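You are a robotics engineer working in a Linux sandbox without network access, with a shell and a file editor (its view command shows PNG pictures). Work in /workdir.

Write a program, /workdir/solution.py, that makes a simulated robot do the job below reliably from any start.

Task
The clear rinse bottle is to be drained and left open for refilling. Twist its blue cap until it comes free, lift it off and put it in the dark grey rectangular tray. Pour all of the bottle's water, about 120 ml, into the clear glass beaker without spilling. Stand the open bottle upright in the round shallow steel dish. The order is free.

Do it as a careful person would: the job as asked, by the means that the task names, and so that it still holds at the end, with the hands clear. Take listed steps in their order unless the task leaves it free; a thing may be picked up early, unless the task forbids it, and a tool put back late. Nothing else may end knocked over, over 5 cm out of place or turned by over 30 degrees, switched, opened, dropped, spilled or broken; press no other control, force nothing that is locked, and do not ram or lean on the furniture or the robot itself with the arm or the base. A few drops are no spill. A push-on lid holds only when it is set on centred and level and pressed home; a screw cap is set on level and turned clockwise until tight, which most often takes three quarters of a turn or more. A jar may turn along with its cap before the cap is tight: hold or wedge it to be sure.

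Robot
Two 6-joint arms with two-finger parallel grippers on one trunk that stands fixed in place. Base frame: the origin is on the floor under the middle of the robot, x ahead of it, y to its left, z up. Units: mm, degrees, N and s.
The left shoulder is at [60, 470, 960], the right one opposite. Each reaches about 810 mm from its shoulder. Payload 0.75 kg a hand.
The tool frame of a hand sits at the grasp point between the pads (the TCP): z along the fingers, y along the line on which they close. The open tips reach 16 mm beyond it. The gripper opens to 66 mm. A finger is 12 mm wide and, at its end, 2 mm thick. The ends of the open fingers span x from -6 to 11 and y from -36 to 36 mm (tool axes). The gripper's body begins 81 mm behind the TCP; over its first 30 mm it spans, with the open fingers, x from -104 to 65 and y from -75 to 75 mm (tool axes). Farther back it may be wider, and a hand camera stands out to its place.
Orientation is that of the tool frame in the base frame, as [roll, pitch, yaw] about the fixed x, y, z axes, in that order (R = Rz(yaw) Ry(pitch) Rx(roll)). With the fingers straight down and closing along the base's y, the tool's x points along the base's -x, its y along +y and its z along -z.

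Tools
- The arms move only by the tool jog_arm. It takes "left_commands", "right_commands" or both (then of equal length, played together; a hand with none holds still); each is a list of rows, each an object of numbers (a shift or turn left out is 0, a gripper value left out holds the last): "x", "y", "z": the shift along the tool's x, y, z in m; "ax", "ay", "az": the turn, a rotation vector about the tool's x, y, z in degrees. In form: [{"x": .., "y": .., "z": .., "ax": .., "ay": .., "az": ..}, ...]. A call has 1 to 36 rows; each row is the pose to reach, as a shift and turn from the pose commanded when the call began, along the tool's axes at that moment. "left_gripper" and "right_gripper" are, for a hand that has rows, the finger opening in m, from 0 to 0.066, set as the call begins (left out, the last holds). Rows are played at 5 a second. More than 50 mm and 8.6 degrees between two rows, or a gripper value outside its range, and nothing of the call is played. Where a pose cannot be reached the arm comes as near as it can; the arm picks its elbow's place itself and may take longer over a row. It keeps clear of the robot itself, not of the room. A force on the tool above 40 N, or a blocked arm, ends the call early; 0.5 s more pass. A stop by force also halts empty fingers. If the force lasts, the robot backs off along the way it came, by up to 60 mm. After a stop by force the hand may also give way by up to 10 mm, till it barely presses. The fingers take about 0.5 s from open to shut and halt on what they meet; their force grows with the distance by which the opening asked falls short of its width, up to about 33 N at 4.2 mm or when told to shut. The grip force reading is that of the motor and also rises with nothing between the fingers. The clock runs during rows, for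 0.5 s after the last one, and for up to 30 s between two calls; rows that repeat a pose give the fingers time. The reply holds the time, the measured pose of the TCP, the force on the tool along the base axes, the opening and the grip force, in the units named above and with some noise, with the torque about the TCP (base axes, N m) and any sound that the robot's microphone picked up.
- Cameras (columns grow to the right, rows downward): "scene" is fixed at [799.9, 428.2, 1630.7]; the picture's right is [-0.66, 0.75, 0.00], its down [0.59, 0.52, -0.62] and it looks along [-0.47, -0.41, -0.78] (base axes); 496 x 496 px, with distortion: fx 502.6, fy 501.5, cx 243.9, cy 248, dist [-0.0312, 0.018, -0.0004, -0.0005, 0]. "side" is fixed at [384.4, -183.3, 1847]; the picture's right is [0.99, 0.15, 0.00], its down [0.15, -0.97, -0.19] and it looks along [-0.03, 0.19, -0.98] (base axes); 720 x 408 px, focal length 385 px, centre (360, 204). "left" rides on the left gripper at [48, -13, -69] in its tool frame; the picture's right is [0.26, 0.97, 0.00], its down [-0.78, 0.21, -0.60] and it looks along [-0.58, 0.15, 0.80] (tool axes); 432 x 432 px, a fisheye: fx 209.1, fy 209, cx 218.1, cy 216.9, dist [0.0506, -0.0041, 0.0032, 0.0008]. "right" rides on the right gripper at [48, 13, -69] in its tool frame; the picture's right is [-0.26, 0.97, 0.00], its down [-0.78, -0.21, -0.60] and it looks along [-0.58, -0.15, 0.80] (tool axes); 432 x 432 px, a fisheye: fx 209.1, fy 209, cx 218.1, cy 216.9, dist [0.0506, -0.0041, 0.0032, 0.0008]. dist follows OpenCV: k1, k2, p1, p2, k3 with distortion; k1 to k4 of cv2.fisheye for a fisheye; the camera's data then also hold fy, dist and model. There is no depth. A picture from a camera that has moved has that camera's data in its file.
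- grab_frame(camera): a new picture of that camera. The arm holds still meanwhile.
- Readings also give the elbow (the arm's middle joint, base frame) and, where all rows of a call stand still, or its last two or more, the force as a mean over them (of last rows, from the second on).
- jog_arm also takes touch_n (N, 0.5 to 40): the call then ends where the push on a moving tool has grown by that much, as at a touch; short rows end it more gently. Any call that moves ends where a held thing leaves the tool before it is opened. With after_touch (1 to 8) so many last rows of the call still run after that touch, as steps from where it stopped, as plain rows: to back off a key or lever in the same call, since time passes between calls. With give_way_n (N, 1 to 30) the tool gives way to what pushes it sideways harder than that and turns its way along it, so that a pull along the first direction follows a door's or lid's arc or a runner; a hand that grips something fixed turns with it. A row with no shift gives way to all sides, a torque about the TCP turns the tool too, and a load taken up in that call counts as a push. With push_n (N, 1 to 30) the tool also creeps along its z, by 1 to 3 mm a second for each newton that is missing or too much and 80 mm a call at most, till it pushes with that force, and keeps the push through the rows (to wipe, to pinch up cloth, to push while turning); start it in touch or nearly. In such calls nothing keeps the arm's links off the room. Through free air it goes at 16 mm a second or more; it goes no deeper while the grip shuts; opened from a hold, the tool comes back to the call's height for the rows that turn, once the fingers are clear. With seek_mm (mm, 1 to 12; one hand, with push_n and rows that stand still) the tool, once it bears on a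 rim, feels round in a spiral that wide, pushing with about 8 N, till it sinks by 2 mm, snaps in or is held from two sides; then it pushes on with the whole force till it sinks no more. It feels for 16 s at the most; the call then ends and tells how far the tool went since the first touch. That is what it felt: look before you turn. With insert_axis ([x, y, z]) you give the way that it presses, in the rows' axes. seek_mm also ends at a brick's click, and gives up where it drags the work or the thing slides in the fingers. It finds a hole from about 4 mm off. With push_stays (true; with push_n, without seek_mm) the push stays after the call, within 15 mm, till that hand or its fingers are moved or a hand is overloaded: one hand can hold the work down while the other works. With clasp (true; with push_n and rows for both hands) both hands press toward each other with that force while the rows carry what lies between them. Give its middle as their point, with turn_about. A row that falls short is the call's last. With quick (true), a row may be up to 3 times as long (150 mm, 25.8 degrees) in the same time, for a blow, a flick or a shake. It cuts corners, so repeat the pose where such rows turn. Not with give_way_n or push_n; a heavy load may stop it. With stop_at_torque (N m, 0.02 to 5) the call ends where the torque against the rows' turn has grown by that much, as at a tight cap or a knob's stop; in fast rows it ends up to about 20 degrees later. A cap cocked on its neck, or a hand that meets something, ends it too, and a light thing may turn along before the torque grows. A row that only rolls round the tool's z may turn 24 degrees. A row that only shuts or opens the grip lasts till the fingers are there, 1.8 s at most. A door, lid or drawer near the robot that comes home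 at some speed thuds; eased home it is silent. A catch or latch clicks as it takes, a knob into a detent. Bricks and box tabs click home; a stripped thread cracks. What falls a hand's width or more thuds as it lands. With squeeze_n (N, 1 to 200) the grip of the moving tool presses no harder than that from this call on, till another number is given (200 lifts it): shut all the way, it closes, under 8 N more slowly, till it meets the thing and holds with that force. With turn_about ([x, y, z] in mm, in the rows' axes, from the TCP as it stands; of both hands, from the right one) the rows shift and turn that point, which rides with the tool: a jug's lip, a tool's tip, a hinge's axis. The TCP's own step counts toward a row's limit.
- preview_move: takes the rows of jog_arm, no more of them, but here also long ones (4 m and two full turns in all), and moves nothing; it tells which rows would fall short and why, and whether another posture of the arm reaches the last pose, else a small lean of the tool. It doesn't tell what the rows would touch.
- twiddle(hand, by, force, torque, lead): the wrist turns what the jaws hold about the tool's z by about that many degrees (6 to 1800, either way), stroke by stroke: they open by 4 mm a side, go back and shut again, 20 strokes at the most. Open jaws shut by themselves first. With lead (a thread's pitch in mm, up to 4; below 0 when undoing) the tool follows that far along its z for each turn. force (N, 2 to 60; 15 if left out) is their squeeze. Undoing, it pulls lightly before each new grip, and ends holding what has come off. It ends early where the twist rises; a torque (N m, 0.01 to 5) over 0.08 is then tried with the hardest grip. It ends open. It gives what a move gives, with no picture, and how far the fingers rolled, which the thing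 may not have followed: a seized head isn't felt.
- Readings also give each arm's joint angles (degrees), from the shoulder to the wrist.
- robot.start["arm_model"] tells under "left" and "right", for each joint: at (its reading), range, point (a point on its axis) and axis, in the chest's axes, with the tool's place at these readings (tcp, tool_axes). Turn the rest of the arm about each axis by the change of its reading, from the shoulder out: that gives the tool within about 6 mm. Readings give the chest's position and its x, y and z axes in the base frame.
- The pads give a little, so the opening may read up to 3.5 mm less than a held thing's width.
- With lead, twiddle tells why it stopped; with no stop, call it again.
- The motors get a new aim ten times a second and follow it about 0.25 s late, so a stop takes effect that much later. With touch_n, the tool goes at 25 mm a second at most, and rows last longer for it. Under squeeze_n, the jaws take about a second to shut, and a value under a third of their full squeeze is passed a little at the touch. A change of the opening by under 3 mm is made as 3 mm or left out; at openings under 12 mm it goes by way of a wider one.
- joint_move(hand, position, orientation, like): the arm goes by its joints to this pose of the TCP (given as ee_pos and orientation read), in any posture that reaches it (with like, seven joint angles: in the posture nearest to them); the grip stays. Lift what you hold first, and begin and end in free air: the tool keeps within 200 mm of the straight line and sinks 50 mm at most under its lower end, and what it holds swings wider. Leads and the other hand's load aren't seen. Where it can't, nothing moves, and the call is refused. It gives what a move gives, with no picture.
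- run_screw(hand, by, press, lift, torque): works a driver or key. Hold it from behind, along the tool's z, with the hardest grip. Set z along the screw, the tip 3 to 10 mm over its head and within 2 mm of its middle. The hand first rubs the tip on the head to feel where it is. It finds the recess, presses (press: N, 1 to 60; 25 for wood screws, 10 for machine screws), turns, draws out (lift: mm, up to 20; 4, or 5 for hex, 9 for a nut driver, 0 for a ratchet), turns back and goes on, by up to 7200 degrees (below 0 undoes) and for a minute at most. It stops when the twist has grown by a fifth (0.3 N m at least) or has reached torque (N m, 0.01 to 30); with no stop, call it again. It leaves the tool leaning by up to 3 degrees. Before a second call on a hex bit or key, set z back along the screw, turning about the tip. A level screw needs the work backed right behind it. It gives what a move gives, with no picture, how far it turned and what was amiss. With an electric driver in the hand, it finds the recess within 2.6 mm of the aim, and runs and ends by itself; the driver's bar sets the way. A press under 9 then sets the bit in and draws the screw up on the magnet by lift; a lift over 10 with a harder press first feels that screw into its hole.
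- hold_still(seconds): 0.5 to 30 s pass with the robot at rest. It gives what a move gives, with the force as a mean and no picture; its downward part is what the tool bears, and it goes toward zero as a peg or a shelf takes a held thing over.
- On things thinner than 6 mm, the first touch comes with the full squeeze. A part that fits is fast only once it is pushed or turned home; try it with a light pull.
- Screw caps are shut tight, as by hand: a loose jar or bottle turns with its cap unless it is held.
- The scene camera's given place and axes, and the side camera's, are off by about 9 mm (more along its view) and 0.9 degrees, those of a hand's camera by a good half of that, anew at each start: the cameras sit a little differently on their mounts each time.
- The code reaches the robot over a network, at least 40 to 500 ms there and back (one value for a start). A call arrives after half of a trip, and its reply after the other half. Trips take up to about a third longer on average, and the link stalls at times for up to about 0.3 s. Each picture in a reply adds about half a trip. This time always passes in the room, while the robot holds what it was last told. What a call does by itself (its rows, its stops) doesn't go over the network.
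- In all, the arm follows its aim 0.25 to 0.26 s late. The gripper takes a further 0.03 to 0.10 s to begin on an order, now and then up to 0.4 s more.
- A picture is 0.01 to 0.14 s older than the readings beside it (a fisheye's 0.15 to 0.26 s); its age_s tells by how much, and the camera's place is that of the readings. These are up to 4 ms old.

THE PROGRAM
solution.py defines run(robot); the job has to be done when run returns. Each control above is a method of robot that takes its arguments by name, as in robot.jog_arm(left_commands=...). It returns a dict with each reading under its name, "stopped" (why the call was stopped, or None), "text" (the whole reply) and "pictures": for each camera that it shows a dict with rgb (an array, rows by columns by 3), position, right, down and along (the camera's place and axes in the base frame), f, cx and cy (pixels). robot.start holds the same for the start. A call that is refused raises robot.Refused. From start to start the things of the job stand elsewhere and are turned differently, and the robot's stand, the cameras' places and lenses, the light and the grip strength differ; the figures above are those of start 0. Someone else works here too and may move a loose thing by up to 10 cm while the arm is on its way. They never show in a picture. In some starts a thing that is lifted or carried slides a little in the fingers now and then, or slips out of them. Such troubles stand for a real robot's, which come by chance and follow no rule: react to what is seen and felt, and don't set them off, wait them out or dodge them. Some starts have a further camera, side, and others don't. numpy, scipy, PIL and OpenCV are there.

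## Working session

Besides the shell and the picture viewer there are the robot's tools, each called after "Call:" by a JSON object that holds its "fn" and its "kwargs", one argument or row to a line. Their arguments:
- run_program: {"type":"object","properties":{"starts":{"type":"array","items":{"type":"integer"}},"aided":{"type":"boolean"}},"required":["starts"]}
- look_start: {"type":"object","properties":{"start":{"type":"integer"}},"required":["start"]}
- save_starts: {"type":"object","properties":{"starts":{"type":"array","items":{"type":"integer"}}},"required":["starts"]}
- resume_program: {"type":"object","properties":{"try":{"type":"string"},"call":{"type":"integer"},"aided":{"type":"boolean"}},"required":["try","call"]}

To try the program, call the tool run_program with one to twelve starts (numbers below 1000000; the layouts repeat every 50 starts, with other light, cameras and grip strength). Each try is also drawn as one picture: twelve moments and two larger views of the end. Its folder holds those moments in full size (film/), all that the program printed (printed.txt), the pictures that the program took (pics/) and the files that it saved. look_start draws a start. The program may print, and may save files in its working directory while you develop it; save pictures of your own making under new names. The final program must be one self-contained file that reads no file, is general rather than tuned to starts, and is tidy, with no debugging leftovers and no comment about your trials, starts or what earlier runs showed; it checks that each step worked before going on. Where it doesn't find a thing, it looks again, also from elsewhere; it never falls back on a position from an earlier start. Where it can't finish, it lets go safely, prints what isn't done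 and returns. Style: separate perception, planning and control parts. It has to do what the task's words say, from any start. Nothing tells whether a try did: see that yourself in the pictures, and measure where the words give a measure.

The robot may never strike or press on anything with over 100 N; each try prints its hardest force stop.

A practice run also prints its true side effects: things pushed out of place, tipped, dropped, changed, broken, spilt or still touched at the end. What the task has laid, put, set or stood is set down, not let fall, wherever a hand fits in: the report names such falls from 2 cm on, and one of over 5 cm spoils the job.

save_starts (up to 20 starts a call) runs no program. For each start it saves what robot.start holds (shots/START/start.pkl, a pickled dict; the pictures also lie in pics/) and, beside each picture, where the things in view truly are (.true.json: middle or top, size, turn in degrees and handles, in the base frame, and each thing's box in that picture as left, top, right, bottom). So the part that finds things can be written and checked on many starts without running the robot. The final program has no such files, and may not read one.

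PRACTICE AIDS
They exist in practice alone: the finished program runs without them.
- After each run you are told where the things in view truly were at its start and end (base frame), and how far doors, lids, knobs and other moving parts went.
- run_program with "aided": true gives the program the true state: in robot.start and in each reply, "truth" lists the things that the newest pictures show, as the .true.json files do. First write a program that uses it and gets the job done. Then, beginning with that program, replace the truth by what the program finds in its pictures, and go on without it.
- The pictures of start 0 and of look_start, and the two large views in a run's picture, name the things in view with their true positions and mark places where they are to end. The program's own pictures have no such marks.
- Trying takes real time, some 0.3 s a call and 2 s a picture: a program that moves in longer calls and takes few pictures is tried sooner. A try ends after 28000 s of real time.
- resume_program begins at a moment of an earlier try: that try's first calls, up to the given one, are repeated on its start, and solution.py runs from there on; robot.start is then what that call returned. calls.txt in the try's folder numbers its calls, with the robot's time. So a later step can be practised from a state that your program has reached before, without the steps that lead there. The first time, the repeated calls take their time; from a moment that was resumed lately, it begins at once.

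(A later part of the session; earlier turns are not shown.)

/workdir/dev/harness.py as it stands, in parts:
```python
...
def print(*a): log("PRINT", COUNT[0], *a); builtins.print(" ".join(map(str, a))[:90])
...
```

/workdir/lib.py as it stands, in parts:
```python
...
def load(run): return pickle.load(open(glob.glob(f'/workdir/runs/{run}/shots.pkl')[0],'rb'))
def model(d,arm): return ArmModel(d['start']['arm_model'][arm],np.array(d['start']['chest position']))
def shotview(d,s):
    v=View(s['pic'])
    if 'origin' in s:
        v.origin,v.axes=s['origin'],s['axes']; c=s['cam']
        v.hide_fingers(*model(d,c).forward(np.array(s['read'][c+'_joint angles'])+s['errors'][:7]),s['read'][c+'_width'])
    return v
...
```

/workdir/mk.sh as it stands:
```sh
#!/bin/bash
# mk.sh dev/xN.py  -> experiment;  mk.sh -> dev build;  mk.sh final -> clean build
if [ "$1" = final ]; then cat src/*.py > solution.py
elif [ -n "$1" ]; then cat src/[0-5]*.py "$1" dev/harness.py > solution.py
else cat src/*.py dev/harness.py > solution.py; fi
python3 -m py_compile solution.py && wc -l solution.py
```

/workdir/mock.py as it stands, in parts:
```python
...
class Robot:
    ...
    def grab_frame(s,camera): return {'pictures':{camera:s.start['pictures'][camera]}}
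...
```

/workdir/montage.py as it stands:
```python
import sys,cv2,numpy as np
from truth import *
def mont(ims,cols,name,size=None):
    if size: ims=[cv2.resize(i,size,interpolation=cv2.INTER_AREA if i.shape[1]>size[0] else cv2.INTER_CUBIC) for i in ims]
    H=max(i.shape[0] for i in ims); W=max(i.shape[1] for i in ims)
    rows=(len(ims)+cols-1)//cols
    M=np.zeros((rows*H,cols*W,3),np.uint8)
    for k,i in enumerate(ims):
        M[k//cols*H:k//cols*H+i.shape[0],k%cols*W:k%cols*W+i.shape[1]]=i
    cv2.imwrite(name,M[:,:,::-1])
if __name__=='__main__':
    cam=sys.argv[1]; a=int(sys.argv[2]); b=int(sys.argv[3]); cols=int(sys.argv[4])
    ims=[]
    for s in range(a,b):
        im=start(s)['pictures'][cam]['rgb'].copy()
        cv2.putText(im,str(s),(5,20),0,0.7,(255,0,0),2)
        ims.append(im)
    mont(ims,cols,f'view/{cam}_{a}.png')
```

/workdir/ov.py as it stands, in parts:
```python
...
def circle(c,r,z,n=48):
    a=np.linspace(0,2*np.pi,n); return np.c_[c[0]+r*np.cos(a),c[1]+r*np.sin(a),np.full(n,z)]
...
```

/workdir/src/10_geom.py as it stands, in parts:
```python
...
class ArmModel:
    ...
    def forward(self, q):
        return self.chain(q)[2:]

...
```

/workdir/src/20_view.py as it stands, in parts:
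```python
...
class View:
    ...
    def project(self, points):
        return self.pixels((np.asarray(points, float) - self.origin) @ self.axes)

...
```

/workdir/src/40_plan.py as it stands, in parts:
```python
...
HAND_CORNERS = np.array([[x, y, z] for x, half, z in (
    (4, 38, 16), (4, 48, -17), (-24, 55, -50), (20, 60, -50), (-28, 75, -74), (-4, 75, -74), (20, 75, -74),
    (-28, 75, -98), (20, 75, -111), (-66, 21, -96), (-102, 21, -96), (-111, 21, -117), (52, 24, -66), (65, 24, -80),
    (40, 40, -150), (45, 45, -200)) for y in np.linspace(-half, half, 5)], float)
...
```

View /workdir/view/a.png

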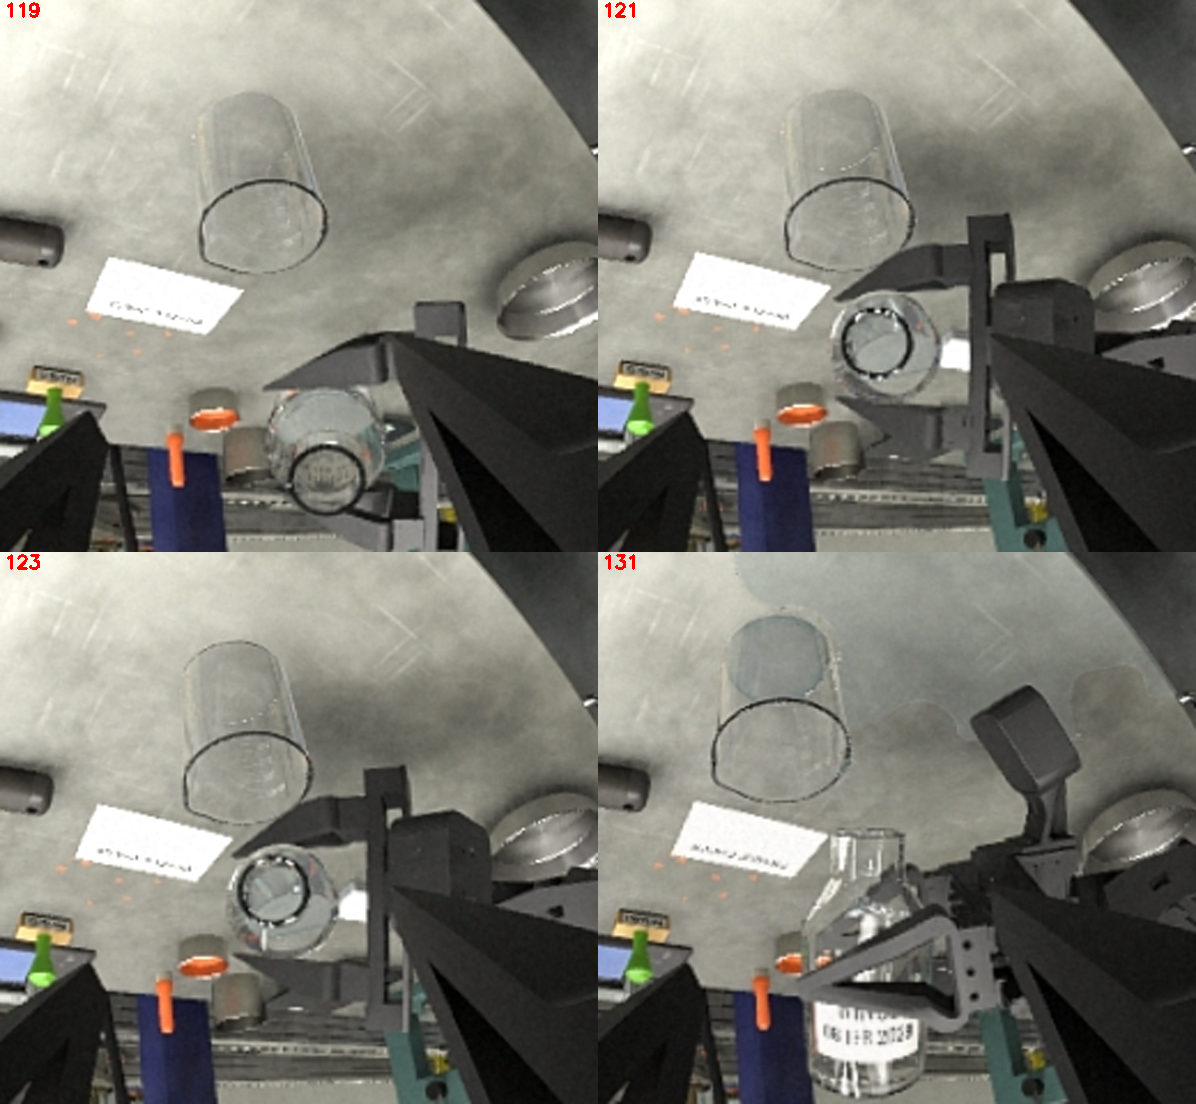

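```bash
cd /workdir; cat > solution.py <<'EOF'
def show(tag, r):
    t = {x["name"]: (x.get("centre"), x.get("tilt")) for x in r.get("truth", []) if x["name"] in ("lab bottle", "lab beaker")}
    print(tag, r.get("time_s"), r.get("left_ee_pos"), r.get("left_orientation"), r.get("left_joint angles"), r.get("left_width"), r.get("left_contact_force"), t)
def run(robot):
    show("start", robot.start)
    show("scene", robot.grab_frame(camera="scene"))
    show("right", robot.grab_frame(camera="right"))
    show("left", robot.grab_frame(camera="left"))
EOF
cp solution.py dev/probe.py
```

```text
(no output)
```

Call:
{"fn": "resume_program", "kwargs": {
  "try": "041_start180",
  "call": 95,
  "aided": true
}}

```text
start 180: the program ran to its end; ended at 206 s after 3 calls; force stops 0; side effects: water jug tipped; water jug is still touched; beaker is still touched; picture: runs/042_start180/film.png
truly, at the start (base frame, mm): lab bottle middle [375.0, 143.0, 848.0], turned 135.0 degrees; cap middle [375.0, 143.0, 909.0], turned 135.0 degrees; cap tray top [399.0, -370.0, 784.0], turned -48.0 degrees; lab beaker middle [431.0, -59.0, 827.0], turned 151.0 degrees; nut dish top [378.0, 296.0, 794.0], turned 5.0 degrees; steel parts dish middle [378.0, 296.0, 801.0], turned 5.0 degrees; cap tray middle [399.0, -370.0, 792.0], turned -48.0 degrees; felt wiping block middle [590.0, 240.0, 789.0], turned -80.0 degrees
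truly, at the end (base frame, mm): lab bottle middle [482.0, 1.0, 909.0], turned 134.0 degrees; cap middle [397.0, -368.0, 797.0], turned 110.0 degrees; cap tray top [399.0, -370.0, 784.0], turned -48.0 degrees; lab beaker middle [432.0, -60.0, 828.0], turned 150.0 degrees; nut dish top [378.0, 296.0, 794.0], turned 5.0 degrees; index card middle [610.0, -30.0, 781.0], turned -87.0 degrees; nut driver middle [580.0, -250.0, 795.0], turned -82.0 degrees; felt wiping block middle [590.0, 240.0, 789.0], turned -80.0 degrees; rubber stamp middle [780.0, -90.0, 819.0], turned -90.0 degrees; marking paint tin middle [780.0, 120.0, 796.0], turned -90.0 degrees; cap tray middle [399.0, -370.0, 792.0], turned -48.0 degrees; torch middle [710.0, -250.0, 802.0], turned -96.0 degrees; steel parts dish middle [378.0, 296.0, 801.0], turned 5.0 degrees; suspension bush middle [600.0, 360.0, 800.0], turned -90.0 degrees; paint dauber middle [880.0, 110.0, 825.0], turned -90.0 degrees; ink pad middle [890.0, -80.0, 788.0], turned 0.0 degrees
truly, parts that move: scan button slides from 0 (shut) to 3 (open) mm: -0 at the start, -0 to -0 on the way, -0 at the end; right bench drawer slides from 0 (shut) to 340 (open) mm: 0 at the start, 0 to 0 on the way, 0 at the end; left bench drawer slides from 0 (shut) to 340 (open) mm: 0 at the start, 0 to 0 on the way, 0 at the end
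start 206.1 [497.0, -9.4, 905.2] [107.6, 22.1, 63.8] [53.6, 39.4, 0.0, 90.7, 42.9, -29.8, -99.8] 63.2 [-0.2, 1.3, -3.5] {'lab bottle': ([482.0, 1.0, 909.0], 67), 'lab beaker': ([432.0, -60.0, 828.0], 0)}
scene None None None None None None {'lab bottle': ([482.0, 1.0, 909.0], 67), 'lab beaker': ([432.0, -60.0, 828.0], 0)}
right None None None None None None {'lab bottle': ([482.0, 1.0, 909.0], 67), 'lab beaker': ([432.0, -60.0, 828.0], 0)}
left None None None None None None {'lab bottle': ([482.0, 1.0, 909.0], 67), 'lab beaker': ([432.0, -60.0, 828.0], 0)}
```

Call:
{"fn": "resume_program", "kwargs": {
  "try": "041_start180",
  "call": 97,
  "aided": true
}}

```text
start 180: the program ran to its end; ended at 210 s after 3 calls; force stops 0; side effects: water jug tipped; water jug is still touched; beaker is still touched; picture: runs/043_start180/film.png
truly, at the start (base frame, mm): lab bottle middle [375.0, 143.0, 848.0], turned 135.0 degrees; cap middle [375.0, 143.0, 909.0], turned 135.0 degrees; cap tray top [399.0, -370.0, 784.0], turned -48.0 degrees; lab beaker middle [431.0, -59.0, 827.0], turned 151.0 degrees; nut dish top [378.0, 296.0, 794.0], turned 5.0 degrees; steel parts dish middle [378.0, 296.0, 801.0], turned 5.0 degrees; cap tray middle [399.0, -370.0, 792.0], turned -48.0 degrees; felt wiping block middle [590.0, 240.0, 789.0], turned -80.0 degrees
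truly, at the end (base frame, mm): lab bottle middle [484.0, 0.0, 914.0], turned 134.0 degrees; cap middle [397.0, -368.0, 797.0], turned 110.0 degrees; cap tray top [399.0, -370.0, 784.0], turned -48.0 degrees; lab beaker middle [434.0, -59.0, 829.0], turned 147.0 degrees; nut dish top [378.0, 296.0, 794.0], turned 5.0 degrees; index card middle [610.0, -30.0, 781.0], turned -87.0 degrees; nut driver middle [580.0, -250.0, 795.0], turned -82.0 degrees; felt wiping block middle [590.0, 240.0, 789.0], turned -80.0 degrees; rubber stamp middle [780.0, -90.0, 819.0], turned -90.0 degrees; marking paint tin middle [780.0, 120.0, 796.0], turned -90.0 degrees; cap tray middle [399.0, -370.0, 792.0], turned -48.0 degrees; torch middle [710.0, -250.0, 802.0], turned -96.0 degrees; steel parts dish middle [378.0, 296.0, 801.0], turned 5.0 degrees; suspension bush middle [600.0, 360.0, 800.0], turned -90.0 degrees; paint dauber middle [880.0, 110.0, 825.0], turned -90.0 degrees; ink pad middle [890.0, -80.0, 788.0], turned 0.0 degrees
start 209.3 [499.2, -9.6, 909.3] [105.2, 17.4, 62.0] [53.6, 39.6, 0.0, 90.6, 41.6, -31.6, -103.6] 63.2 [0.4, -2.1, -1.5] {'lab bottle': ([484.0, 0.0, 914.0], 72), 'lab beaker': ([434.0, -59.0, 829.0], 2)}
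scene None None None None None None {'lab bottle': ([484.0, 0.0, 914.0], 72), 'lab beaker': ([434.0, -59.0, 829.0], 2)}
right None None None None None None {'lab bottle': ([484.0, 0.0, 914.0], 72), 'lab beaker': ([434.0, -59.0, 829.0], 2)}
left None None None None None None {'lab bottle': ([484.0, 0.0, 914.0], 72), 'lab beaker': ([434.0, -59.0, 829.0], 2)}
```

Call:
{"fn": "resume_program", "kwargs": {
  "try": "041_start180",
  "call": 98,
  "aided": true
}}

```text
start 180: the program ran to its end; ended at 215 s after 3 calls; force stops 0; side effects: water jug tipped; spilled 43 ml or g; water jug is still touched; something was spilt; picture: runs/044_start180/film.png
truly, at the start (base frame, mm): lab bottle middle [375.0, 143.0, 848.0], turned 135.0 degrees; cap middle [375.0, 143.0, 909.0], turned 135.0 degrees; cap tray top [399.0, -370.0, 784.0], turned -48.0 degrees; lab beaker middle [431.0, -59.0, 827.0], turned 151.0 degrees; nut dish top [378.0, 296.0, 794.0], turned 5.0 degrees; steel parts dish middle [378.0, 296.0, 801.0], turned 5.0 degrees; cap tray middle [399.0, -370.0, 792.0], turned -48.0 degrees; felt wiping block middle [590.0, 240.0, 789.0], turned -80.0 degrees
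truly, at the end (base frame, mm): lab bottle middle [486.0, -5.0, 912.0], turned 131.0 degrees; cap middle [397.0, -368.0, 797.0], turned 110.0 degrees; cap tray top [399.0, -370.0, 784.0], turned -48.0 degrees; lab beaker middle [432.0, -98.0, 827.0], turned 141.0 degrees; nut dish top [378.0, 296.0, 794.0], turned 5.0 degrees; index card middle [610.0, -30.0, 781.0], turned -87.0 degrees; nut driver middle [580.0, -250.0, 795.0], turned -82.0 degrees; felt wiping block middle [590.0, 240.0, 789.0], turned -80.0 degrees; rubber stamp middle [780.0, -90.0, 819.0], turned -90.0 degrees; marking paint tin middle [780.0, 120.0, 796.0], turned -90.0 degrees; torch middle [710.0, -250.0, 802.0], turned -96.0 degrees; cap tray middle [399.0, -370.0, 792.0], turned -48.0 degrees; steel parts dish middle [378.0, 296.0, 801.0], turned 5.0 degrees; suspension bush middle [600.0, 360.0, 800.0], turned -90.0 degrees; paint dauber middle [880.0, 110.0, 825.0], turned -90.0 degrees; ink pad middle [890.0, -80.0, 788.0], turned 0.0 degrees
start 215.2 [500.8, -14.8, 905.7] [100.6, -1.9, 55.7] [53.5, 41.9, 0.0, 90.3, 34.2, -35.9, -117.1] 63.2 [8.9, -10.9, -9.5] {'lab bottle': ([486.0, -5.0, 912.0], 92), 'lab beaker': ([432.0, -98.0, 827.0], 0)}
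scene None None None None None None {'lab bottle': ([486.0, -5.0, 912.0], 92), 'lab beaker': ([432.0, -98.0, 827.0], 0)}
right None None None None None None {'lab bottle': ([486.0, -5.0, 912.0], 92), 'lab beaker': ([432.0, -98.0, 827.0], 0)}
left None None None None None None {'lab bottle': ([486.0, -5.0, 912.0], 92), 'lab beaker': ([432.0, -98.0, 827.0], 0)}
```

```bash
cd /workdir; sed -n 1,94p src/40_plan.py; ls runs/042_start180/pics runs/043_start180/pics; python3 - <<'EOF'
import cv2,glob
from montage import mont
ims=[]
for r in ("042","043"):
    d=f'runs/{r}_start180/pics/'
    p=sorted(glob.glob(d+'*_scene.png'))[-1]; ims.append(cv2.resize(cv2.imread(p)[...,::-1][200:340,230:370],(420,420),interpolation=cv2.INTER_CUBIC))
    p=sorted(glob.glob(d+'*_right.png'))[-1]; ims.append(cv2.resize(cv2.imread(p)[...,::-1][50:190,160:300],(420,420),interpolation=cv2.INTER_CUBIC))
    p=sorted(glob.glob(d+'*_left.png'))[-1]; ims.append(cv2.resize(cv2.imread(p)[...,::-1],(420,420),interpolation=cv2.INTER_CUBIC))
mont(ims,3,'view/a.png')
EOF
```

```text
# --------------------------------------------------------------------------- planning

BOTTLE_PROFILE = np.array([[0, SHOULDER_HEIGHT, 116, BOTTLE_HEIGHT],  # heights
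                           [BOTTLE_RADIUS, BOTTLE_RADIUS, 20, 20]])   # radii
LIP_RADIUS, CAP_BELOW_MOUTH = 18.0, 6.5
GRIP_HEIGHT, GRIP_DEPTH, GRIP_DIP = 82.0, 22.0, 12.0  # the bottle fits only deep between the flaring fingers
CAP_GRIP, DEEP_CAP_GRIP = np.array([[2.0, 0.0, 9.0], [2.0, 0.0, 2.0]])  # the middle of a pinched cap, in tool axes
PAD_MIDDLE = 3.5  # along the tool's x; a round wall that is pinched beside it swings about
CARRY_Z = BEAKER.z + 25
TWIST_PLACE = np.array([364.0, -149.0, CARRY_Z])
WAIT_PLACE = np.array([457.0, 157.0, CARRY_Z + 20])
POUR_REACH = 690.0  # farther out, the shoulder is too weak to raise the full bottle
BEAKER_LEEWAY = 42.0
PLATFORM_FRONT, PLATFORM_Z = 200.0, 833.0
SET_DOWN_XS = (370, 410, 450)  # within easy reach, and well behind the bench's front edge
ROLLS = np.arange(50.0, 136.0, 5.0)
HAND_CORNERS = np.array([[x, y, z] for x, half, z in (
    (4, 38, 16), (4, 48, -17), (-24, 55, -50), (20, 60, -50), (-28, 75, -74), (-4, 75, -74), (20, 75, -74),
    (-28, 75, -98), (20, 75, -111), (-66, 21, -96), (-102, 21, -96), (-111, 21, -117), (52, 24, -66), (65, 24, -80),
    (40, 40, -150), (45, 45, -200)) for y in np.linspace(-half, half, 5)], float)


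class Hold:
    """How the bottle sits in the hand: the middle of its mouth and its axis, in tool axes."""
    DEEPER_PER_WIDTH, DOWN_TO_NECK = 3.7, 49.0

    def __init__(self, tool, mouth, width):
        p, R = tool
        self.mouth, self.axis = (mouth - p) @ R, UP @ R
        self.width, self.slid = width, 0.0

    @property
    def by_neck(self):
        return self.width < 50

    def feel(self, width):
        """A sliding bottle goes deeper between the flaring fingers, which then shut a little, or sinks to its neck."""
        if width < 50 and not self.by_neck:
            self.mouth, self.width = self.mouth - self.DOWN_TO_NECK * self.axis, width
        elif self.width - width > 0.5 and not self.by_neck:
            deeper = self.DEEPER_PER_WIDTH * (self.width - width)
            self.mouth, self.width, self.slid = self.mouth - UP * deeper, width, self.slid + deeper

    def blur(self):
        """How well the bottle's place is known along the tool's axes; the fingers keep it centred between them."""
        return np.array([3.0 + self.slid, 1.5, 3.0 + self.slid])

    def refit(self, tool, mouth):
        """Take the mouth to be where it was seen; a bottle that has slid has also swung about its middle."""
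        p, R = tool
        mouth = (mouth - p) @ R * [1, 0, 1]
        if self.slid:
            self.axis = unit(self.axis + UP * (mouth - self.mouth)[2] / (BOTTLE_HEIGHT / 2))
        self.mouth = mouth

    def placed(self, tool, below_mouth=0.0):
        """A point on the bottle's axis, and the axis."""
        p, R = tool
        return p + R @ (self.mouth - below_mouth * self.axis), R @ self.axis

    def surface(self):
        heights = np.arange(0, BOTTLE_HEIGHT + 1, 8.0)
        skin = np.concatenate([arc(np.interp(h, *BOTTLE_PROFILE), h - BOTTLE_HEIGHT, step=20) for h in heights])
        return self.mouth + skin @ swing_onto(UP, self.axis).T

    def lowest(self, tool):
        p, R = tool
        return (p + self.surface() @ R.T)[:, 2].min()

    def room_round_cap(self):
        """How far the other hand's fingertips, turning round the cap, stay above the fingers that hold the bottle."""
        tip = self.mouth - (CAP_BELOW_MOUTH + 7) * self.axis + 24 * np.cross(self.axis, [0, 1, 0])
        return np.interp(tip[2], FINGER_OUTLINE[:3, 2], FINGER_OUTLINE[:3, 0]) - tip[0]

    def carried(self, arm, place):
        """Tool pose over a place, the hand in line with the arm and the bottle's foot at the place's height."""
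        R = tool_axes(arm.heading_to(place), GRIP_DIP)
        return place + UP * (BOTTLE_HEIGHT - (R @ self.mouth)[2]), R

    def upright(self, foot, heading):
        """Tool pose that stands the bottle on `foot`."""
        R = tool_axes(heading, GRIP_DIP)
        R = swing_onto(R @ self.axis, UP) @ R
        return foot + UP * BOTTLE_HEIGHT - R @ self.mouth, R


def viewpoint(arm, target, distance, dip, veer):
    """Tool pose whose camera has the target in the clear part of its picture."""
    R = tool_axes(arm.heading_to(target) + veer, dip)
    return target - R @ (distance * turn([0, 1, 0], -10) @ UP + [48, 0, -69]), R


runs/042_start180/pics:
124_scene.json
124_scene.png
125_right.json
125_right.png
126_left.json
126_left.png

runs/043_start180/pics:
127_scene.json
127_scene.png
128_right.json
128_right.png
129_left.json
129_left.png
```

View /workdir/view/a.png

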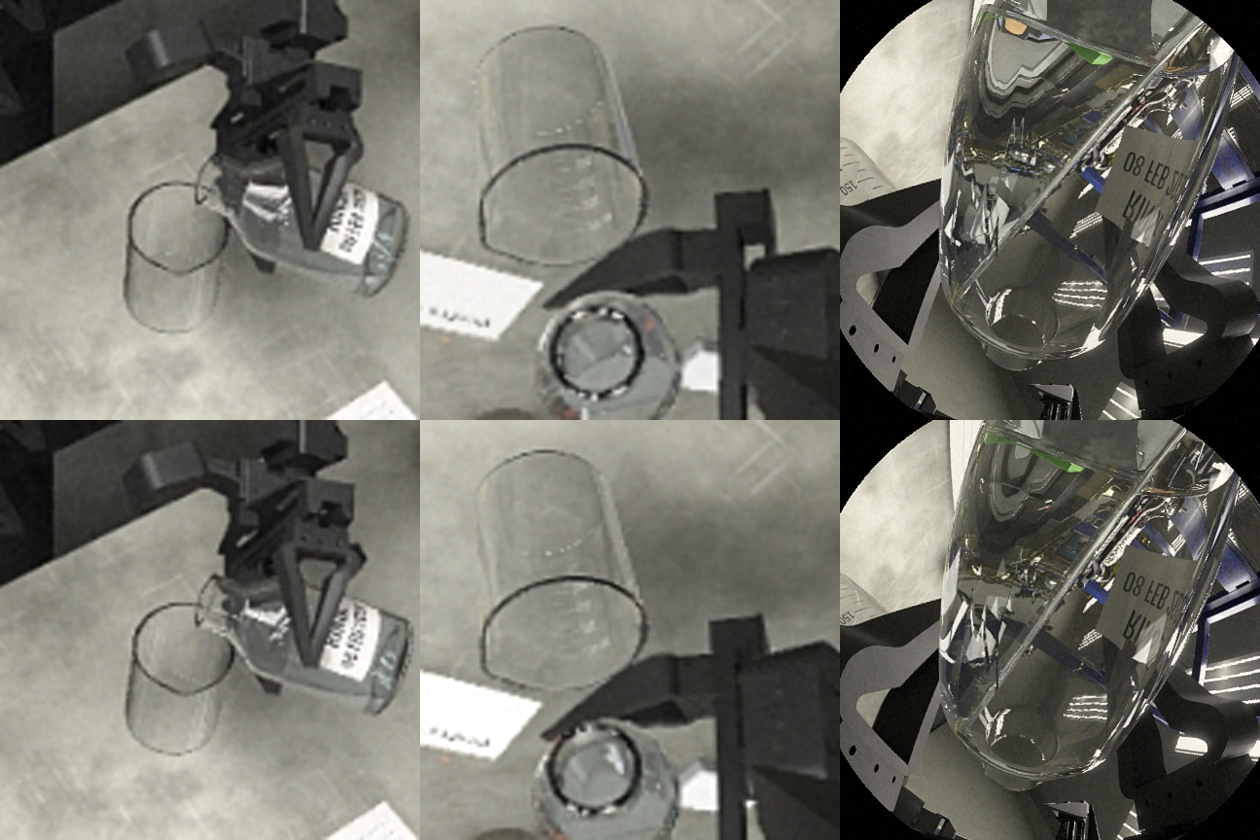

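```bash
cd /workdir; ./mk.sh final; cat src/20_view.py; grep -n "BEAKER\b.*=\|^BOTTLE\|^CAP\b\|^MOUTH\|^DISH\|^TRAY" src/30_shapes.py; grep -n "def find_mouth" -A48 src/30_shapes.py; grep -n "HAND_CORNERS" src/*.py
```

```text
1734 solution.py


# --------------------------------------------------------------------------- perception: pictures

FINGER_EDGES = np.array([[[8.1, 1.8, 18.2], [17.6, 22.5, -29.0]],
                         [[6.7, 0.3, 16.7], [1.8, 0.2, 16.6]],
                         [[-2.3, 0.6, 13.1], [-24.3, 6.6, -47.6]]])
FINGER_OUTLINE = np.array([[-45, 8, -85], [-24.3, 5, -47.6], [-3, -1, 18], [9.5, 0, 20], [19, 22, -27], [22, 40, -40],
                           [20, 90, -70], [-45, 90, -85]], float)


def sample(image, px):
    px = np.asarray(px, np.float32)
    flat = px.reshape(-1, px.shape[-2], 2)
    out = cv2.remap(image, flat[..., 0], flat[..., 1], cv2.INTER_LINEAR, borderMode=cv2.BORDER_CONSTANT)
    return out.reshape(px.shape[:-1] + image.shape[2:])


def normals_of(px):
    """Unit normals of a sampled curve, to the left of its way as seen in the picture."""
    t = np.gradient(px, axis=-2)
    t /= np.maximum(np.linalg.norm(t, axis=-1, keepdims=True), 1e-9)
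    return np.stack([t[..., 1], -t[..., 0]], -1)


def response(before, middle, after, kind):
    """How much three values across an edge look like a rise, a fall, any step or a dark line."""
    if kind == "line":
        return 0.75 * np.minimum(before, after) + 0.25 * np.maximum(before, after) - middle
    return {"rise": after - before, "fall": before - after, "step": np.abs(after - before)}[kind]


def snap(image, px, normal, reach, kind):
    """Shift along each normal to the strongest edge of that kind, and the edge's strength."""
    s = np.arange(-reach - 2.0, reach + 2.01, 0.5)
    v = sample(image, px[:, None] + normal[:, None] * s[:, None])
    wide = 4 if kind == "line" else 2
    s, n = s[4:-4], len(s)
    e = response(v[:, 4 - wide:n - 4 - wide], v[:, 4:-4], v[:, 4 + wide:n - 4 + wide], kind)
    k = np.argmax(e * (1 - 0.3 * (s / reach) ** 2), axis=1).clip(1, len(s) - 2)
    a, b, c = (e[np.arange(len(px)), k + i] for i in (-1, 0, 1))
    return s[k] + 0.5 * np.clip(0.5 * (a - c) / np.minimum(a - 2 * b + c, -1e-6), -1, 1), b


class View:
    """A picture with its camera's lens and pose."""

    def __init__(self, picture):
        self.rgb = picture["rgb"]
        self.origin = np.array(picture["position"], float)
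        u, _, vt = np.linalg.svd(np.array([picture["right"], picture["down"], picture["along"]], float).T)
        self.axes = u @ vt
        self.focal = np.array([picture["f"], picture.get("fy", picture["f"])], float)
        self.centre = np.array([picture["cx"], picture["cy"]], float) - 0.5
        self.dist = np.array(picture.get("dist", np.zeros(5)), float)
        self.fisheye = picture.get("model") == "fisheye"
        colour = cv2.GaussianBlur(self.rgb.astype(np.float32), (0, 0), 0.6)
        self.grey = np.log(colour.mean(2) + 15)
        lit = colour[::3, ::3].reshape(-1, 3)
        lit = lit[(lit.min(1) > 40) & (lit.max(1) < 245)]
        cast = np.median(lit / lit.mean(1, keepdims=True), axis=0) if len(lit) else np.ones(3)  # the room is mostly grey
        colour = np.minimum(colour / cast, 255 / cast.max()).astype(np.float32)
        self.blue = (colour[..., 2] - colour[..., :2].mean(2)) / 100
        self.navy = self.blue - colour.mean(2) / 900  # also high where something blue lies in shadow
        self.valid = np.zeros(self.grey.shape, np.float32)
        self.valid[3:-3, 3:-3] = 1
        if self.fisheye:
            rows, cols = np.indices(self.grey.shape)
            self.valid[np.hypot(cols - self.centre[0], rows - self.centre[1]) > 1.15 * self.focal[0]] = 0

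    def pixels(self, c):
        """Pixels of points given in the camera's own axes."""
        k = self.dist
        if self.fisheye:
            r = np.maximum(np.hypot(c[..., 0], c[..., 1]), 1e-9)
            t = np.minimum(np.arctan2(r, c[..., 2]), 1.7)
            t2 = t * t
            xy = c[..., :2] * (t * (1 + t2 * (k[0] + t2 * (k[1] + t2 * (k[2] + t2 * k[3])))) / r)[..., None]
        else:
            xy = c[..., :2] / np.maximum(c[..., 2:], 1.0)
            x, y = xy[..., 0], xy[..., 1]
            r2 = np.minimum(x * x + y * y, 2.0)
            g = 1 + r2 * (k[0] + r2 * (k[1] + r2 * k[4]))
            xy = np.stack([x * g + 2 * k[2] * x * y + k[3] * (r2 + 2 * x * x),
                           y * g + k[2] * (r2 + 2 * y * y) + 2 * k[3] * x * y], -1)
        return xy * self.focal + self.centre

    def project(self, points):
        return self.pixels((np.asarray(points, float) - self.origin) @ self.axes)

    def sees(self, points):
        return sample(self.valid, self.project(np.atleast_2d(points))) > 0.99

    def plan(self, channel, xs, ys, z):
        """A channel of the picture laid out on a level plane, rows along x."""
        grid = np.stack(np.broadcast_arrays(xs[:, None], ys[None, :], float(z)), -1)
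        px = self.project(grid)
        return sample(channel, px), sample(self.valid, px) > 0.99

    def hide(self, outline):
        """Leave out what lies behind a closed outline."""
        ring = np.concatenate([np.linspace(a, b, 8) for a, b in zip(outline, np.roll(outline, -1, 0))])
        px = np.round(self.project(ring)).astype(np.int32)
        cv2.fillPoly(self.valid, [px], 0)
        cv2.polylines(self.valid, [px], True, 0, 5)

    def hide_fingers(self, p, R, width):
        for side in (-1, 1):
            self.hide(p + ((FINGER_OUTLINE + [0, width / 2, 0]) * [1, side, 1]) @ R.T)


def fit_mount(view, p, R, width):
    """Pose of a hand camera in its tool frame, from the edges of the fingers in its picture."""
    origin, axes = R.T @ (view.origin - p), R.T @ view.axes
    points, normals = [], []
    for side in (-1, 1):
        for (a, b), count, sign in zip(FINGER_EDGES, (16, 4, 16), (1, -1, -1)):
            edge = (np.linspace(a, b, count + 2)[1:-1] + [0, width / 2, 0]) * [1, side, 1]
            points.append(edge)
            normals.append(normals_of(view.pixels((edge - origin) @ axes)) * sign * side)
    points, normals = np.concatenate(points), np.concatenate(normals)
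    span = np.arange(-16, 16.1, 1.0)
    shifts = np.stack(np.meshgrid(span, span[4:-4], span), -1).reshape(-1, 1, 3)
    px = view.pixels((points - origin - shifts) @ axes)
    score = np.clip(sample(view.grey, px + 2 * normals) - sample(view.grey, px - 2 * normals), -0.5, 0.8).mean(1)

    def drawn(v):
        return view.pixels((points - origin - v[:3]) @ from_rotvec(v[3:]) @ axes)

    v = np.r_[shifts[score.argmax(), 0], 0, 0, 0]
    for reach in (4, 2.5):
        shift, strength = snap(view.grey, drawn(v), normals, reach, "rise")
        found, weight = drawn(v) + normals * shift[:, None], np.clip((strength - 0.15) / 0.3, 0, 1) / 0.3
        v = least_squares(lambda v: np.r_[((drawn(v) - found) * normals).sum(1) * weight, v / [6, 6, 6, .3, .3, .3]],
                          v, loss="soft_l1").x
    return origin + v[:3], from_rotvec(v[3:]) @ axes, score.max()
5:BOTTLE_RADIUS, SHOULDER_HEIGHT, BOTTLE_HEIGHT, CAP_OVER_FOOT = 35.0, 88.0, 136.0, 129.5
6:DISH_FLOOR, TRAY_FLOOR = 14.0, 4.0
271:BEAKER, DISH, TRAY = Beaker("beaker", 95), Dish("dish", 42), Tray("tray", 24)
272:CAP, LYING_BOTTLE = Cap("capped bottle", CAP_OVER_FOOT), LyingBottle("lying bottle", BOTTLE_RADIUS)
274:MOUTH, MOUTH_IN_DISH = Mouth("open bottle", BOTTLE_HEIGHT), Mouth("bottle in the dish", BOTTLE_HEIGHT + DISH_FLOOR)
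247:def find_mouth(view, place, axis):
248-    """The mouth of the held bottle, which may have slid by some centimetres from `place`."""
249-    axes, span = swing_onto(UP, axis), np.arange(-30, 30.1, 1.5)
250-    shifts = np.stack(np.meshgrid(span, span, [0.0]), -1).reshape(-1, 3)
251-    values = (sample(view.grey, view.project(place + (shifts[:, None] + arc(MOUTH.radius + more, 0)) @ axes.T))
252-              for more in (-3, 0, 3))
253-    score = np.clip(response(*values, "line") / 0.12, -1, 1).mean(1)
254-    sightings = []
255-    for _ in range(3):
256-        shift = shifts[score.argmax()]
257-        sightings.append(Sighting(MOUTH, view, place + axes @ shift, axes, (4, 3, 2), lean=5.0))
258-        score[np.linalg.norm(shifts - shift, axis=1) < 5] = -1
259-    return best_of(sightings)
260-
261-
262-def stream_shows(view, lip, across):
263-    """Whether a thin bright line hangs under the lip."""
264-    drop = np.arange(8.0, 40.0, 2.0)[:, None, None]
265-    aside = np.arange(-10, 10.1, 0.5)[:, None] + np.linspace(-0.3, 0.3, 7) * (drop - drop.mean())
266-    before, middle, after = (sample(view.grey, view.project(lip - UP * drop[..., None] + across * (aside + s)[..., None]))
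267-                             for s in (-3, 0, 3))
268-    return np.median(middle - np.maximum(before, after), axis=0).max() > 0.022
269-
270-
271-BEAKER, DISH, TRAY = Beaker("beaker", 95), Dish("dish", 42), Tray("tray", 24)
272-CAP, LYING_BOTTLE = Cap("capped bottle", CAP_OVER_FOOT), LyingBottle("lying bottle", BOTTLE_RADIUS)
273-LOOSE_CAP, LYING_CAP = Cap("loose cap", 15), LyingCap("lying cap", 25)
274-MOUTH, MOUTH_IN_DISH = Mouth("open bottle", BOTTLE_HEIGHT), Mouth("bottle in the dish", BOTTLE_HEIGHT + DISH_FLOOR)
src/40_plan.py:19:HAND_CORNERS = np.array([[x, y, z] for x, half, z in (
src/40_plan.py:116:    points = p + HAND_CORNERS @ R.T
src/40_plan.py:157:    body = np.vstack([hold.surface(), HAND_CORNERS])
```

```bash
cd /workdir; cat src/10_geom.py; cat mock.py | head -70; for r in 029 030 031 032 034 038; do ls -d runs/${r}_* 2>/dev/null | tr '\n' ' '; done; grep -h "LIP" runs/031_start9*/log.txt runs/038*/log.txt | sed 's/  */ /g' | head -30
```

```text
# --------------------------------------------------------------------------- geometry

def unit(v):
    v = np.asarray(v, float)
    return v / np.linalg.norm(v)


def wrap(degrees):
    return (degrees + 180.0) % 360.0 - 180.0


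def from_rotvec(degrees):
    return cv2.Rodrigues(np.radians(np.asarray(degrees, float)))[0]


def to_rotvec(R):
    return Rotation.from_matrix(R).as_rotvec(degrees=True)


def turn(axis, degrees):
    return from_rotvec(unit(axis) * degrees)


def angle_between(a, b):
    return np.degrees(np.arccos(np.clip(unit(a) @ unit(b), -1.0, 1.0)))


def swing_onto(a, b):
    """The smallest turn that takes direction a to direction b."""
    axis = np.cross(a, b)
    return turn(axis, angle_between(a, b)) if np.linalg.norm(axis) > 1e-9 else np.eye(3)


def bearing(v):
    return np.degrees(np.arctan2(v[1], v[0]))


def level(heading):
    return np.array([np.cos(np.radians(heading)), np.sin(np.radians(heading)), 0.0])


def at_height(p, z):
    return np.array([p[0], p[1], z], float)


def gap(a, b):
    """Distance as seen from above."""
    return float(np.hypot(a[0] - b[0], a[1] - b[1]))


def tool_axes(heading, dip, roll=0.0):
    """Fingers along `heading` and `dip` below level; at roll 0 they close level, camera underneath."""
    flat = np.array([[0.0, 0.0, 1.0], [0.0, 1.0, 0.0], [-1.0, 0.0, 0.0]])
    return turn(UP, heading) @ turn([0, 1, 0], dip) @ flat @ turn(UP, roll)


def frame(first, second):
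    """Axes of which the first lies along `first` and the second as near to `second` as it can."""
    third = unit(np.cross(first, second))
    return np.c_[unit(first), np.cross(third, unit(first)), third]


class ArmModel:
    """Kinematics of one arm in the base frame; joint angles as the robot reads them."""

    def __init__(self, model, chest):
        self.range = np.array(model["range"], float)
        points = np.array(model["point"] + [model["tcp"]], float) + chest
        axes = np.array(model["axis"], float)
        for i, angle in enumerate(model["at"]):
            if np.linalg.norm(axes[i]) > 0.5:
                back = turn(axes[i], -angle)
                points[i + 1:] = (points[i + 1:] - points[i]) @ back.T + points[i]
                axes[i + 1:] = axes[i + 1:] @ back.T
        self.shoulder = points[1]
        self.upper = points[3] - points[1]
        self.fore = np.linalg.norm(points[5] - points[3])
        self.hand = np.linalg.norm(points[7] - points[5])
        self.sign = np.sign(axes[:, 2])
        self.crank = angle_between(self.upper, UP)

    def chain(self, q):
        """Joint axes, points on them, TCP and tool axes."""
        y, z = np.array([0.0, 1.0, 0.0]), UP
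        R, p = np.eye(3), self.shoulder
        axes, points = np.zeros((7, 3)), np.zeros((7, 3))
        for j, axis, link in ((0, z * self.sign[0], 0 * z), (1, y, self.upper), (3, y, z * self.fore),
                              (4, z * self.sign[4], 0 * z), (5, y, z * self.hand), (6, z * self.sign[6], 0 * z)):
            axes[j], points[j] = R @ axis, p
            R = R @ from_rotvec(axis * q[j])
            p = p + R @ link
        return axes, points, p, R

    def forward(self, q):
        return self.chain(q)[2:]

    def torques(self, q):
        """Gravity torque on each joint (N m): of the arm's own links, and of one kilogram in the hand."""
        axes, points, p, R = self.chain(q)

        def weight(place, last):
            return (np.cross(place - points, -UP * 0.00981) * axes).sum(1) * (np.arange(7) <= last)

        own = weight(points[[1, 3]].mean(0), 1) + weight(points[[3, 5]].mean(0), 3) + 0.9 * weight(p - 125 * R[:, 2], 6)
        return own, weight(p + R @ [30, 0, -20], 6)

    def inverse(self, p, R):
        """The postures (elbow up, either wrist) that give the pose, joint limits aside."""
        w = p - R[:, 2] * self.hand - self.shoulder
        a, b, dist = np.linalg.norm(self.upper), self.fore, np.linalg.norm(w)
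        if not abs(a - b) < dist < a + b:
            return []
        bend = np.degrees(np.arccos((dist ** 2 - a ** 2 - b ** 2) / (2 * a * b)))
        lift = np.degrees(np.arccos((dist ** 2 + a ** 2 - b ** 2) / (2 * a * dist)))
        q1, q3 = angle_between(w, UP) - lift - self.crank, bend + self.crank
        W = (turn(UP, bearing(w)) @ turn([0, 1, 0], q1 + q3)).T @ R
        q4, q5, q6 = bearing(W[:, 2]), angle_between(W[:, 2], UP), bearing([-W[2, 0], W[2, 1]])
        s = self.sign
        return [np.array([s[0] * bearing(w), q1, 0, q3, s[4] * wrap(q4 + half), flip * q5, s[6] * wrap(q6 + half)])
                for flip, half in ((1, 0), (-1, 180))]
"""Kinematic dry run: reach, visibility and logic on all layouts.  mock.py [-v] [-m thing] starts"""
import sys,glob,pickle,builtins,traceback
from truth import truth,start as start_of
for f in sorted(glob.glob('src/*.py')): exec(compile(open(f).read(),f,'exec'))
np.set_printoptions(precision=0,suppress=True,linewidth=200)
args=sys.argv[1:]; V='-v' in args; args=[a for a in args if a!='-v']; MOVE=None
if '-m' in args: i=args.index('-m'); MOVE=args[i+1]; del args[i:i+2]
import os; FIRST_TEST=6; TRACE=os.environ.get('TRACE')
def log(*a):
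    if V: builtins.print(*a)
OUT=[]
def print(*a): OUT.append(' '.join(map(str,a)))
class W: pass
class Robot:
    class Refused(Exception): pass
    def __init__(s,n): s.start=start_of(n)
    def hold_still(s,**k): return {}
    def grab_frame(s,camera): return {'pictures':{camera:s.start['pictures'][camera]}}
def setq(arm,q):
    arm.link.readings[arm.name+'_joint angles']=list(q-arm.eye.errors[:7]); p,R=arm.pose
    for n,(a,loc,ax) in list(W.held.items()):
        if a is arm: W.pos[n]=p+R@loc; W.axis[n]=R@ax
    if W.capped: W.pos['cap']=W.pos['mouth']-6.5*W.axis['mouth']
    pts=p+HAND_CORNERS@R.T
    if 'mouth' in W.held and W.held['mouth'][0] is arm and W.job.hold: pts=np.vstack([pts,p+W.job.hold.surface()@R.T])
    b=W.pos['beaker']
    if W.step not in ('move_beaker',): note('beaker',np.hypot(np.maximum(np.hypot(*(pts-b)[:,:2].T)-35,0),np.maximum(pts[:,2]-b[2],0)).min())
    hp=p+HAND_CORNERS@R.T
    note('table',hp[:,2].min()-780); note('plat',np.maximum(pts[:,0]-200,pts[:,2]-833).min())
    other=W.job.left if arm is W.job.right else W.job.right; p2,R2=other.pose
    if W.step!='unscrew':
        o=np.vstack([p2+HAND_CORNERS@R2.T]+([p2+W.job.hold.surface()@R2.T] if other is W.job.left and W.job.hold else []))
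        if W.step!='stow_cap' or arm.pose[0][1]<-230: note('hands',np.linalg.norm(pts[:,None]-o[None],axis=2).min())
    if 'mouth' not in W.held and W.step not in('take_bottle','stand_bottle'):
        m=W.pos['mouth']; note('bottle',np.hypot(np.maximum(np.hypot(*(hp-m)[:,:2].T)-35,0),np.maximum(hp[:,2]-m[2]-6,0)).min())
    if not W.poured and not W.capped and 'mouth' in W.held and angle_between(W.axis['mouth'],UP)>62 and gap(W.pos['mouth'],b)>30: note('SPILL',0)
    own,held=arm.model.torques(arm.joints); note('weak',100*(11.45-own[1]-0.77*arm.load*held[1]))
    if angle_between(W.axis['mouth'],UP)>120: W.poured=True
def note(k,v):
    if v<W.clear.get(k,(1e9,))[0]: W.clear[k]=(round(float(v)),W.step,W.line)
def follow(s,postures,step=25,spin=6,learn=True):
    W.line=s.name[0]+':'+'>'.join(f.name for f in traceback.extract_stack() if f.filename.startswith('src/') )[8:]+str([f.lineno for f in traceback.extract_stack() if '60_' in f.filename][-1]); q0=s.joints; path=s.thread(postures,20,6); W.calls+=1
    for a,b in zip([q0]+list(path),path):
        if b[1]-a[1]<-0.15 and b[3]-a[3]>0.15: note('retract',a[3]-s.model.crank)
        setq(s,b)
        if V and W.step==TRACE: builtins.print('   ',s.name,b,s.pose[0],round(angle_between(W.axis['mouth'],UP)))
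    s.aim=s.reading
Arm.trace=follow
def aim_at(s,q): follow(s,[q])
Arm.aim_at=aim_at
def lower(s,p,R,start=10): s.glide(p+UP*start,R); s.glide(p,R)
Arm.lower=lower
def grip(s,w,squeeze=200):
    p,R=s.pose; got=w
    if w>0:
        for n in [n for n,h in W.held.items() if h[0] is s]: del W.held[n]
    else:
        for n,c,width,r in (('mouth',W.pos['mouth']-54*W.axis['mouth'],62,30),('cap',W.pos['cap'],45,18),('beaker',W.pos['beaker'],2,42)):
            if np.linalg.norm(c-p)<r:
                got=width
                if n=='cap' and W.capped:
                    W.strokes+=1
                    if W.strokes<7: break
                    W.capped=False
                W.held[n]=(s,(W.pos[n]-p)@R,W.axis[n]@R); break
    s.link.readings[s.name+'_width']=got; return got
Arm.grip=grip
VC={}
def look(s):
    import copy
runs/029_start1 runs/029_start2 runs/029_start3 runs/029_start4 runs/030_start80 runs/030_start81 runs/030_start82 runs/030_start83 runs/030_start84 runs/030_start85 runs/030_start86 runs/030_start87 runs/030_start88 runs/030_start89 runs/030_start90 runs/030_start91 runs/031_start21 runs/031_start22 runs/031_start27 runs/031_start90 runs/031_start92 runs/031_start93 runs/031_start94 runs/031_start95 runs/031_start96 runs/031_start97 runs/031_start98 runs/031_start99 runs/032_start21 runs/032_start90 runs/032_start95 runs/034_start136 runs/038_start141  LIP 95 tilt 51 51 fwd/side/up [-12.1 -3.1 124.7] mouth err [ 3.9 -2.9 0.8]
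 LIP 97 tilt 63 63 fwd/side/up [-13.3 -1.4 48.2] mouth err [ 1.6 -4.3 2.8]
 LIP 99 tilt 67 67 fwd/side/up [-11. -0.6 52.6] mouth err [ 3.6 -3.8 1.8]
 LIP 102 tilt 92 91 fwd/side/up [-9.9 -4.3 33.2] mouth err [ 4.6 -2.8 0.9]
 LIP 106 tilt 135 135 fwd/side/up [-7.6 -7.1 25.2] mouth err [ 4.3 -3.4 0.7]
 LIP 96 tilt 51 50 fwd/side/up [-15. -6.7 121.5] mouth err [-7. 7.6 1.8]
 LIP 98 tilt 61 61 fwd/side/up [-14.7 -1.3 55. ] mouth err [-7. 8.2 0.7]
 LIP 100 tilt 66 66 fwd/side/up [-15.5 -2.8 50.1] mouth err [-8.5 6.4 1.5]
 LIP 103 tilt 90 90 fwd/side/up [-14.2 -6. 36.4] mouth err [-7.7 6.7 0.8]
 LIP 107 tilt 133 133 fwd/side/up [-11.3 -8.3 23.2] mouth err [-7.9 6.2 1.6]
 LIP 94 tilt 52 51 fwd/side/up [-16.8 0.2 123.2] mouth err [6.8 3.4 2.6]
 LIP 96 tilt 63 62 fwd/side/up [-15.9 2.3 53.2] mouth err [6.6 3.7 2.8]
 LIP 98 tilt 67 67 fwd/side/up [-16.1 1.7 50.6] mouth err [6. 4.1 1.8]
 LIP 101 tilt 92 92 fwd/side/up [-15.5 -2.5 29.9] mouth err [5.4 3.2 0.6]
 LIP 105 tilt 135 135 fwd/side/up [-14.8 -5.1 27.1] mouth err [5.2 3.4 1.3]
 LIP 98 tilt 51 51 fwd/side/up [-10.1 -2.5 126.8] mouth err [1.3 2.5 0.8]
 LIP 100 tilt 62 63 fwd/side/up [-8.8 2. 55.7] mouth err [ 1.1 3.6 -0.8]
 LIP 102 tilt 67 68 fwd/side/up [-10. 0.5 48.7] mouth err [0.7 2.4 1.1]
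 LIP 105 tilt 91 92 fwd/side/up [-10.4 -1.2 30.3] mouth err [0.5 3.5 0.9]
 LIP 109 tilt 135 135 fwd/side/up [-7.9 -6.4 25.3] mouth err [2.4 0.9 1.5]
 LIP 98 tilt 52 52 fwd/side/up [-16.6 0.1 123.1] mouth err [-7.3 -0.3 2.5]
 LIP 100 tilt 63 63 fwd/side/up [-11.2 4.1 54.1] mouth err [-5.9 1.2 1.6]
 LIP 102 tilt 68 67 fwd/side/up [-13.8 2.2 48.1] mouth err [-5.4 1.5 0.5]
 LIP 105 tilt 92 91 fwd/side/up [-11.7 -0.8 30.8] mouth err [-4.3 2.2 1. ]
 LIP 109 tilt 135 135 fwd/side/up [-9.7 -1.9 26.1] mouth err [-3.8 2.6 1.3]
 LIP 93 tilt 51 51 fwd/side/up [-15.6 -0.6 119.4] mouth err [-0.2 1.9 4. ]
 LIP 95 tilt 63 62 fwd/side/up [-14.9 3.8 52.1] mouth err [-1. 1.1 3.5]
 LIP 97 tilt 68 67 fwd/side/up [-15.4 2. 47.2] mouth err [0.5 1.5 2.3]
 LIP 100 tilt 92 91 fwd/side/up [-14.1 -2.1 25. ] mouth err [0.8 2.1 1.1]
 LIP 104 tilt 135 135 fwd/side/up [-12.9 -3.7 30.9] mouth err [0.8 1.5 0.1]
```

```bash
cd /workdir; cat > fing.py <<'EOF'
from lib import *
d=load('038_start141')
L=model(d,'left')
lerr=[s['errors'] for s in d['shots'] if s['cam']=='left'][-1]
ims=[]
EDGES=eval(open('fing_edges.txt').read())
for s in [s for s in d['shots'] if s['cam']=='right' and s['step'] in('unscrew','pour')]:
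    v=shotview(d,s); p,R=L.forward(np.array(s['read']['left_joint angles'])+lerr[:7]); w=s['read']['left_width']
    size=190 if s['step']=='unscrew' else 130
    k=570/size
    im=cv2.resize(v.rgb,None,fx=k,fy=k,interpolation=cv2.INTER_CUBIC).copy()
    im=(255*(im/255.)**0.6).astype(np.uint8)
    for side in(-1,1):
        for e,col in EDGES:
            e=(np.array(e,float)+[0,w/2,0])*[1,side,1]
            pts=np.concatenate([np.linspace(a,b,10) for a,b in zip(e,e[1:])])
            px=(v.project(p+pts@R.T)+.5)*k-.5
            cv2.polylines(im,[np.round(px).astype(np.int32)],False,col,1,cv2.LINE_AA)
    for c in (v.project(p+HAND_CORNERS@R.T)+.5)*k-.5: cv2.circle(im,tuple(np.round(c).astype(int)),2,(255,255,0),-1)
    x,y=((v.project(p-R[:,2]*35)-size/2).clip(0,432-size)*k).astype(int)
    ims.append(im[y:y+560,x:x+560].copy())
mont([ims[i] for i in (1,3,4,5)],2,'view/a.png'); print(len(ims))
EOF
cat > fing_edges.txt <<'EOF'
[([[-3,2,17],[-19,22,-32],[-27,24,-55],[-28,24,-74]],(255,0,0)),([[-3,0,17],[-24.3,6.6,-47.6]],(0,255,0)),([[9,2,18],[17.6,22.5,-29],[20,26,-55],[20,26,-74]],(0,120,255))]
EOF
python3 fing.py
```

```text
6
```

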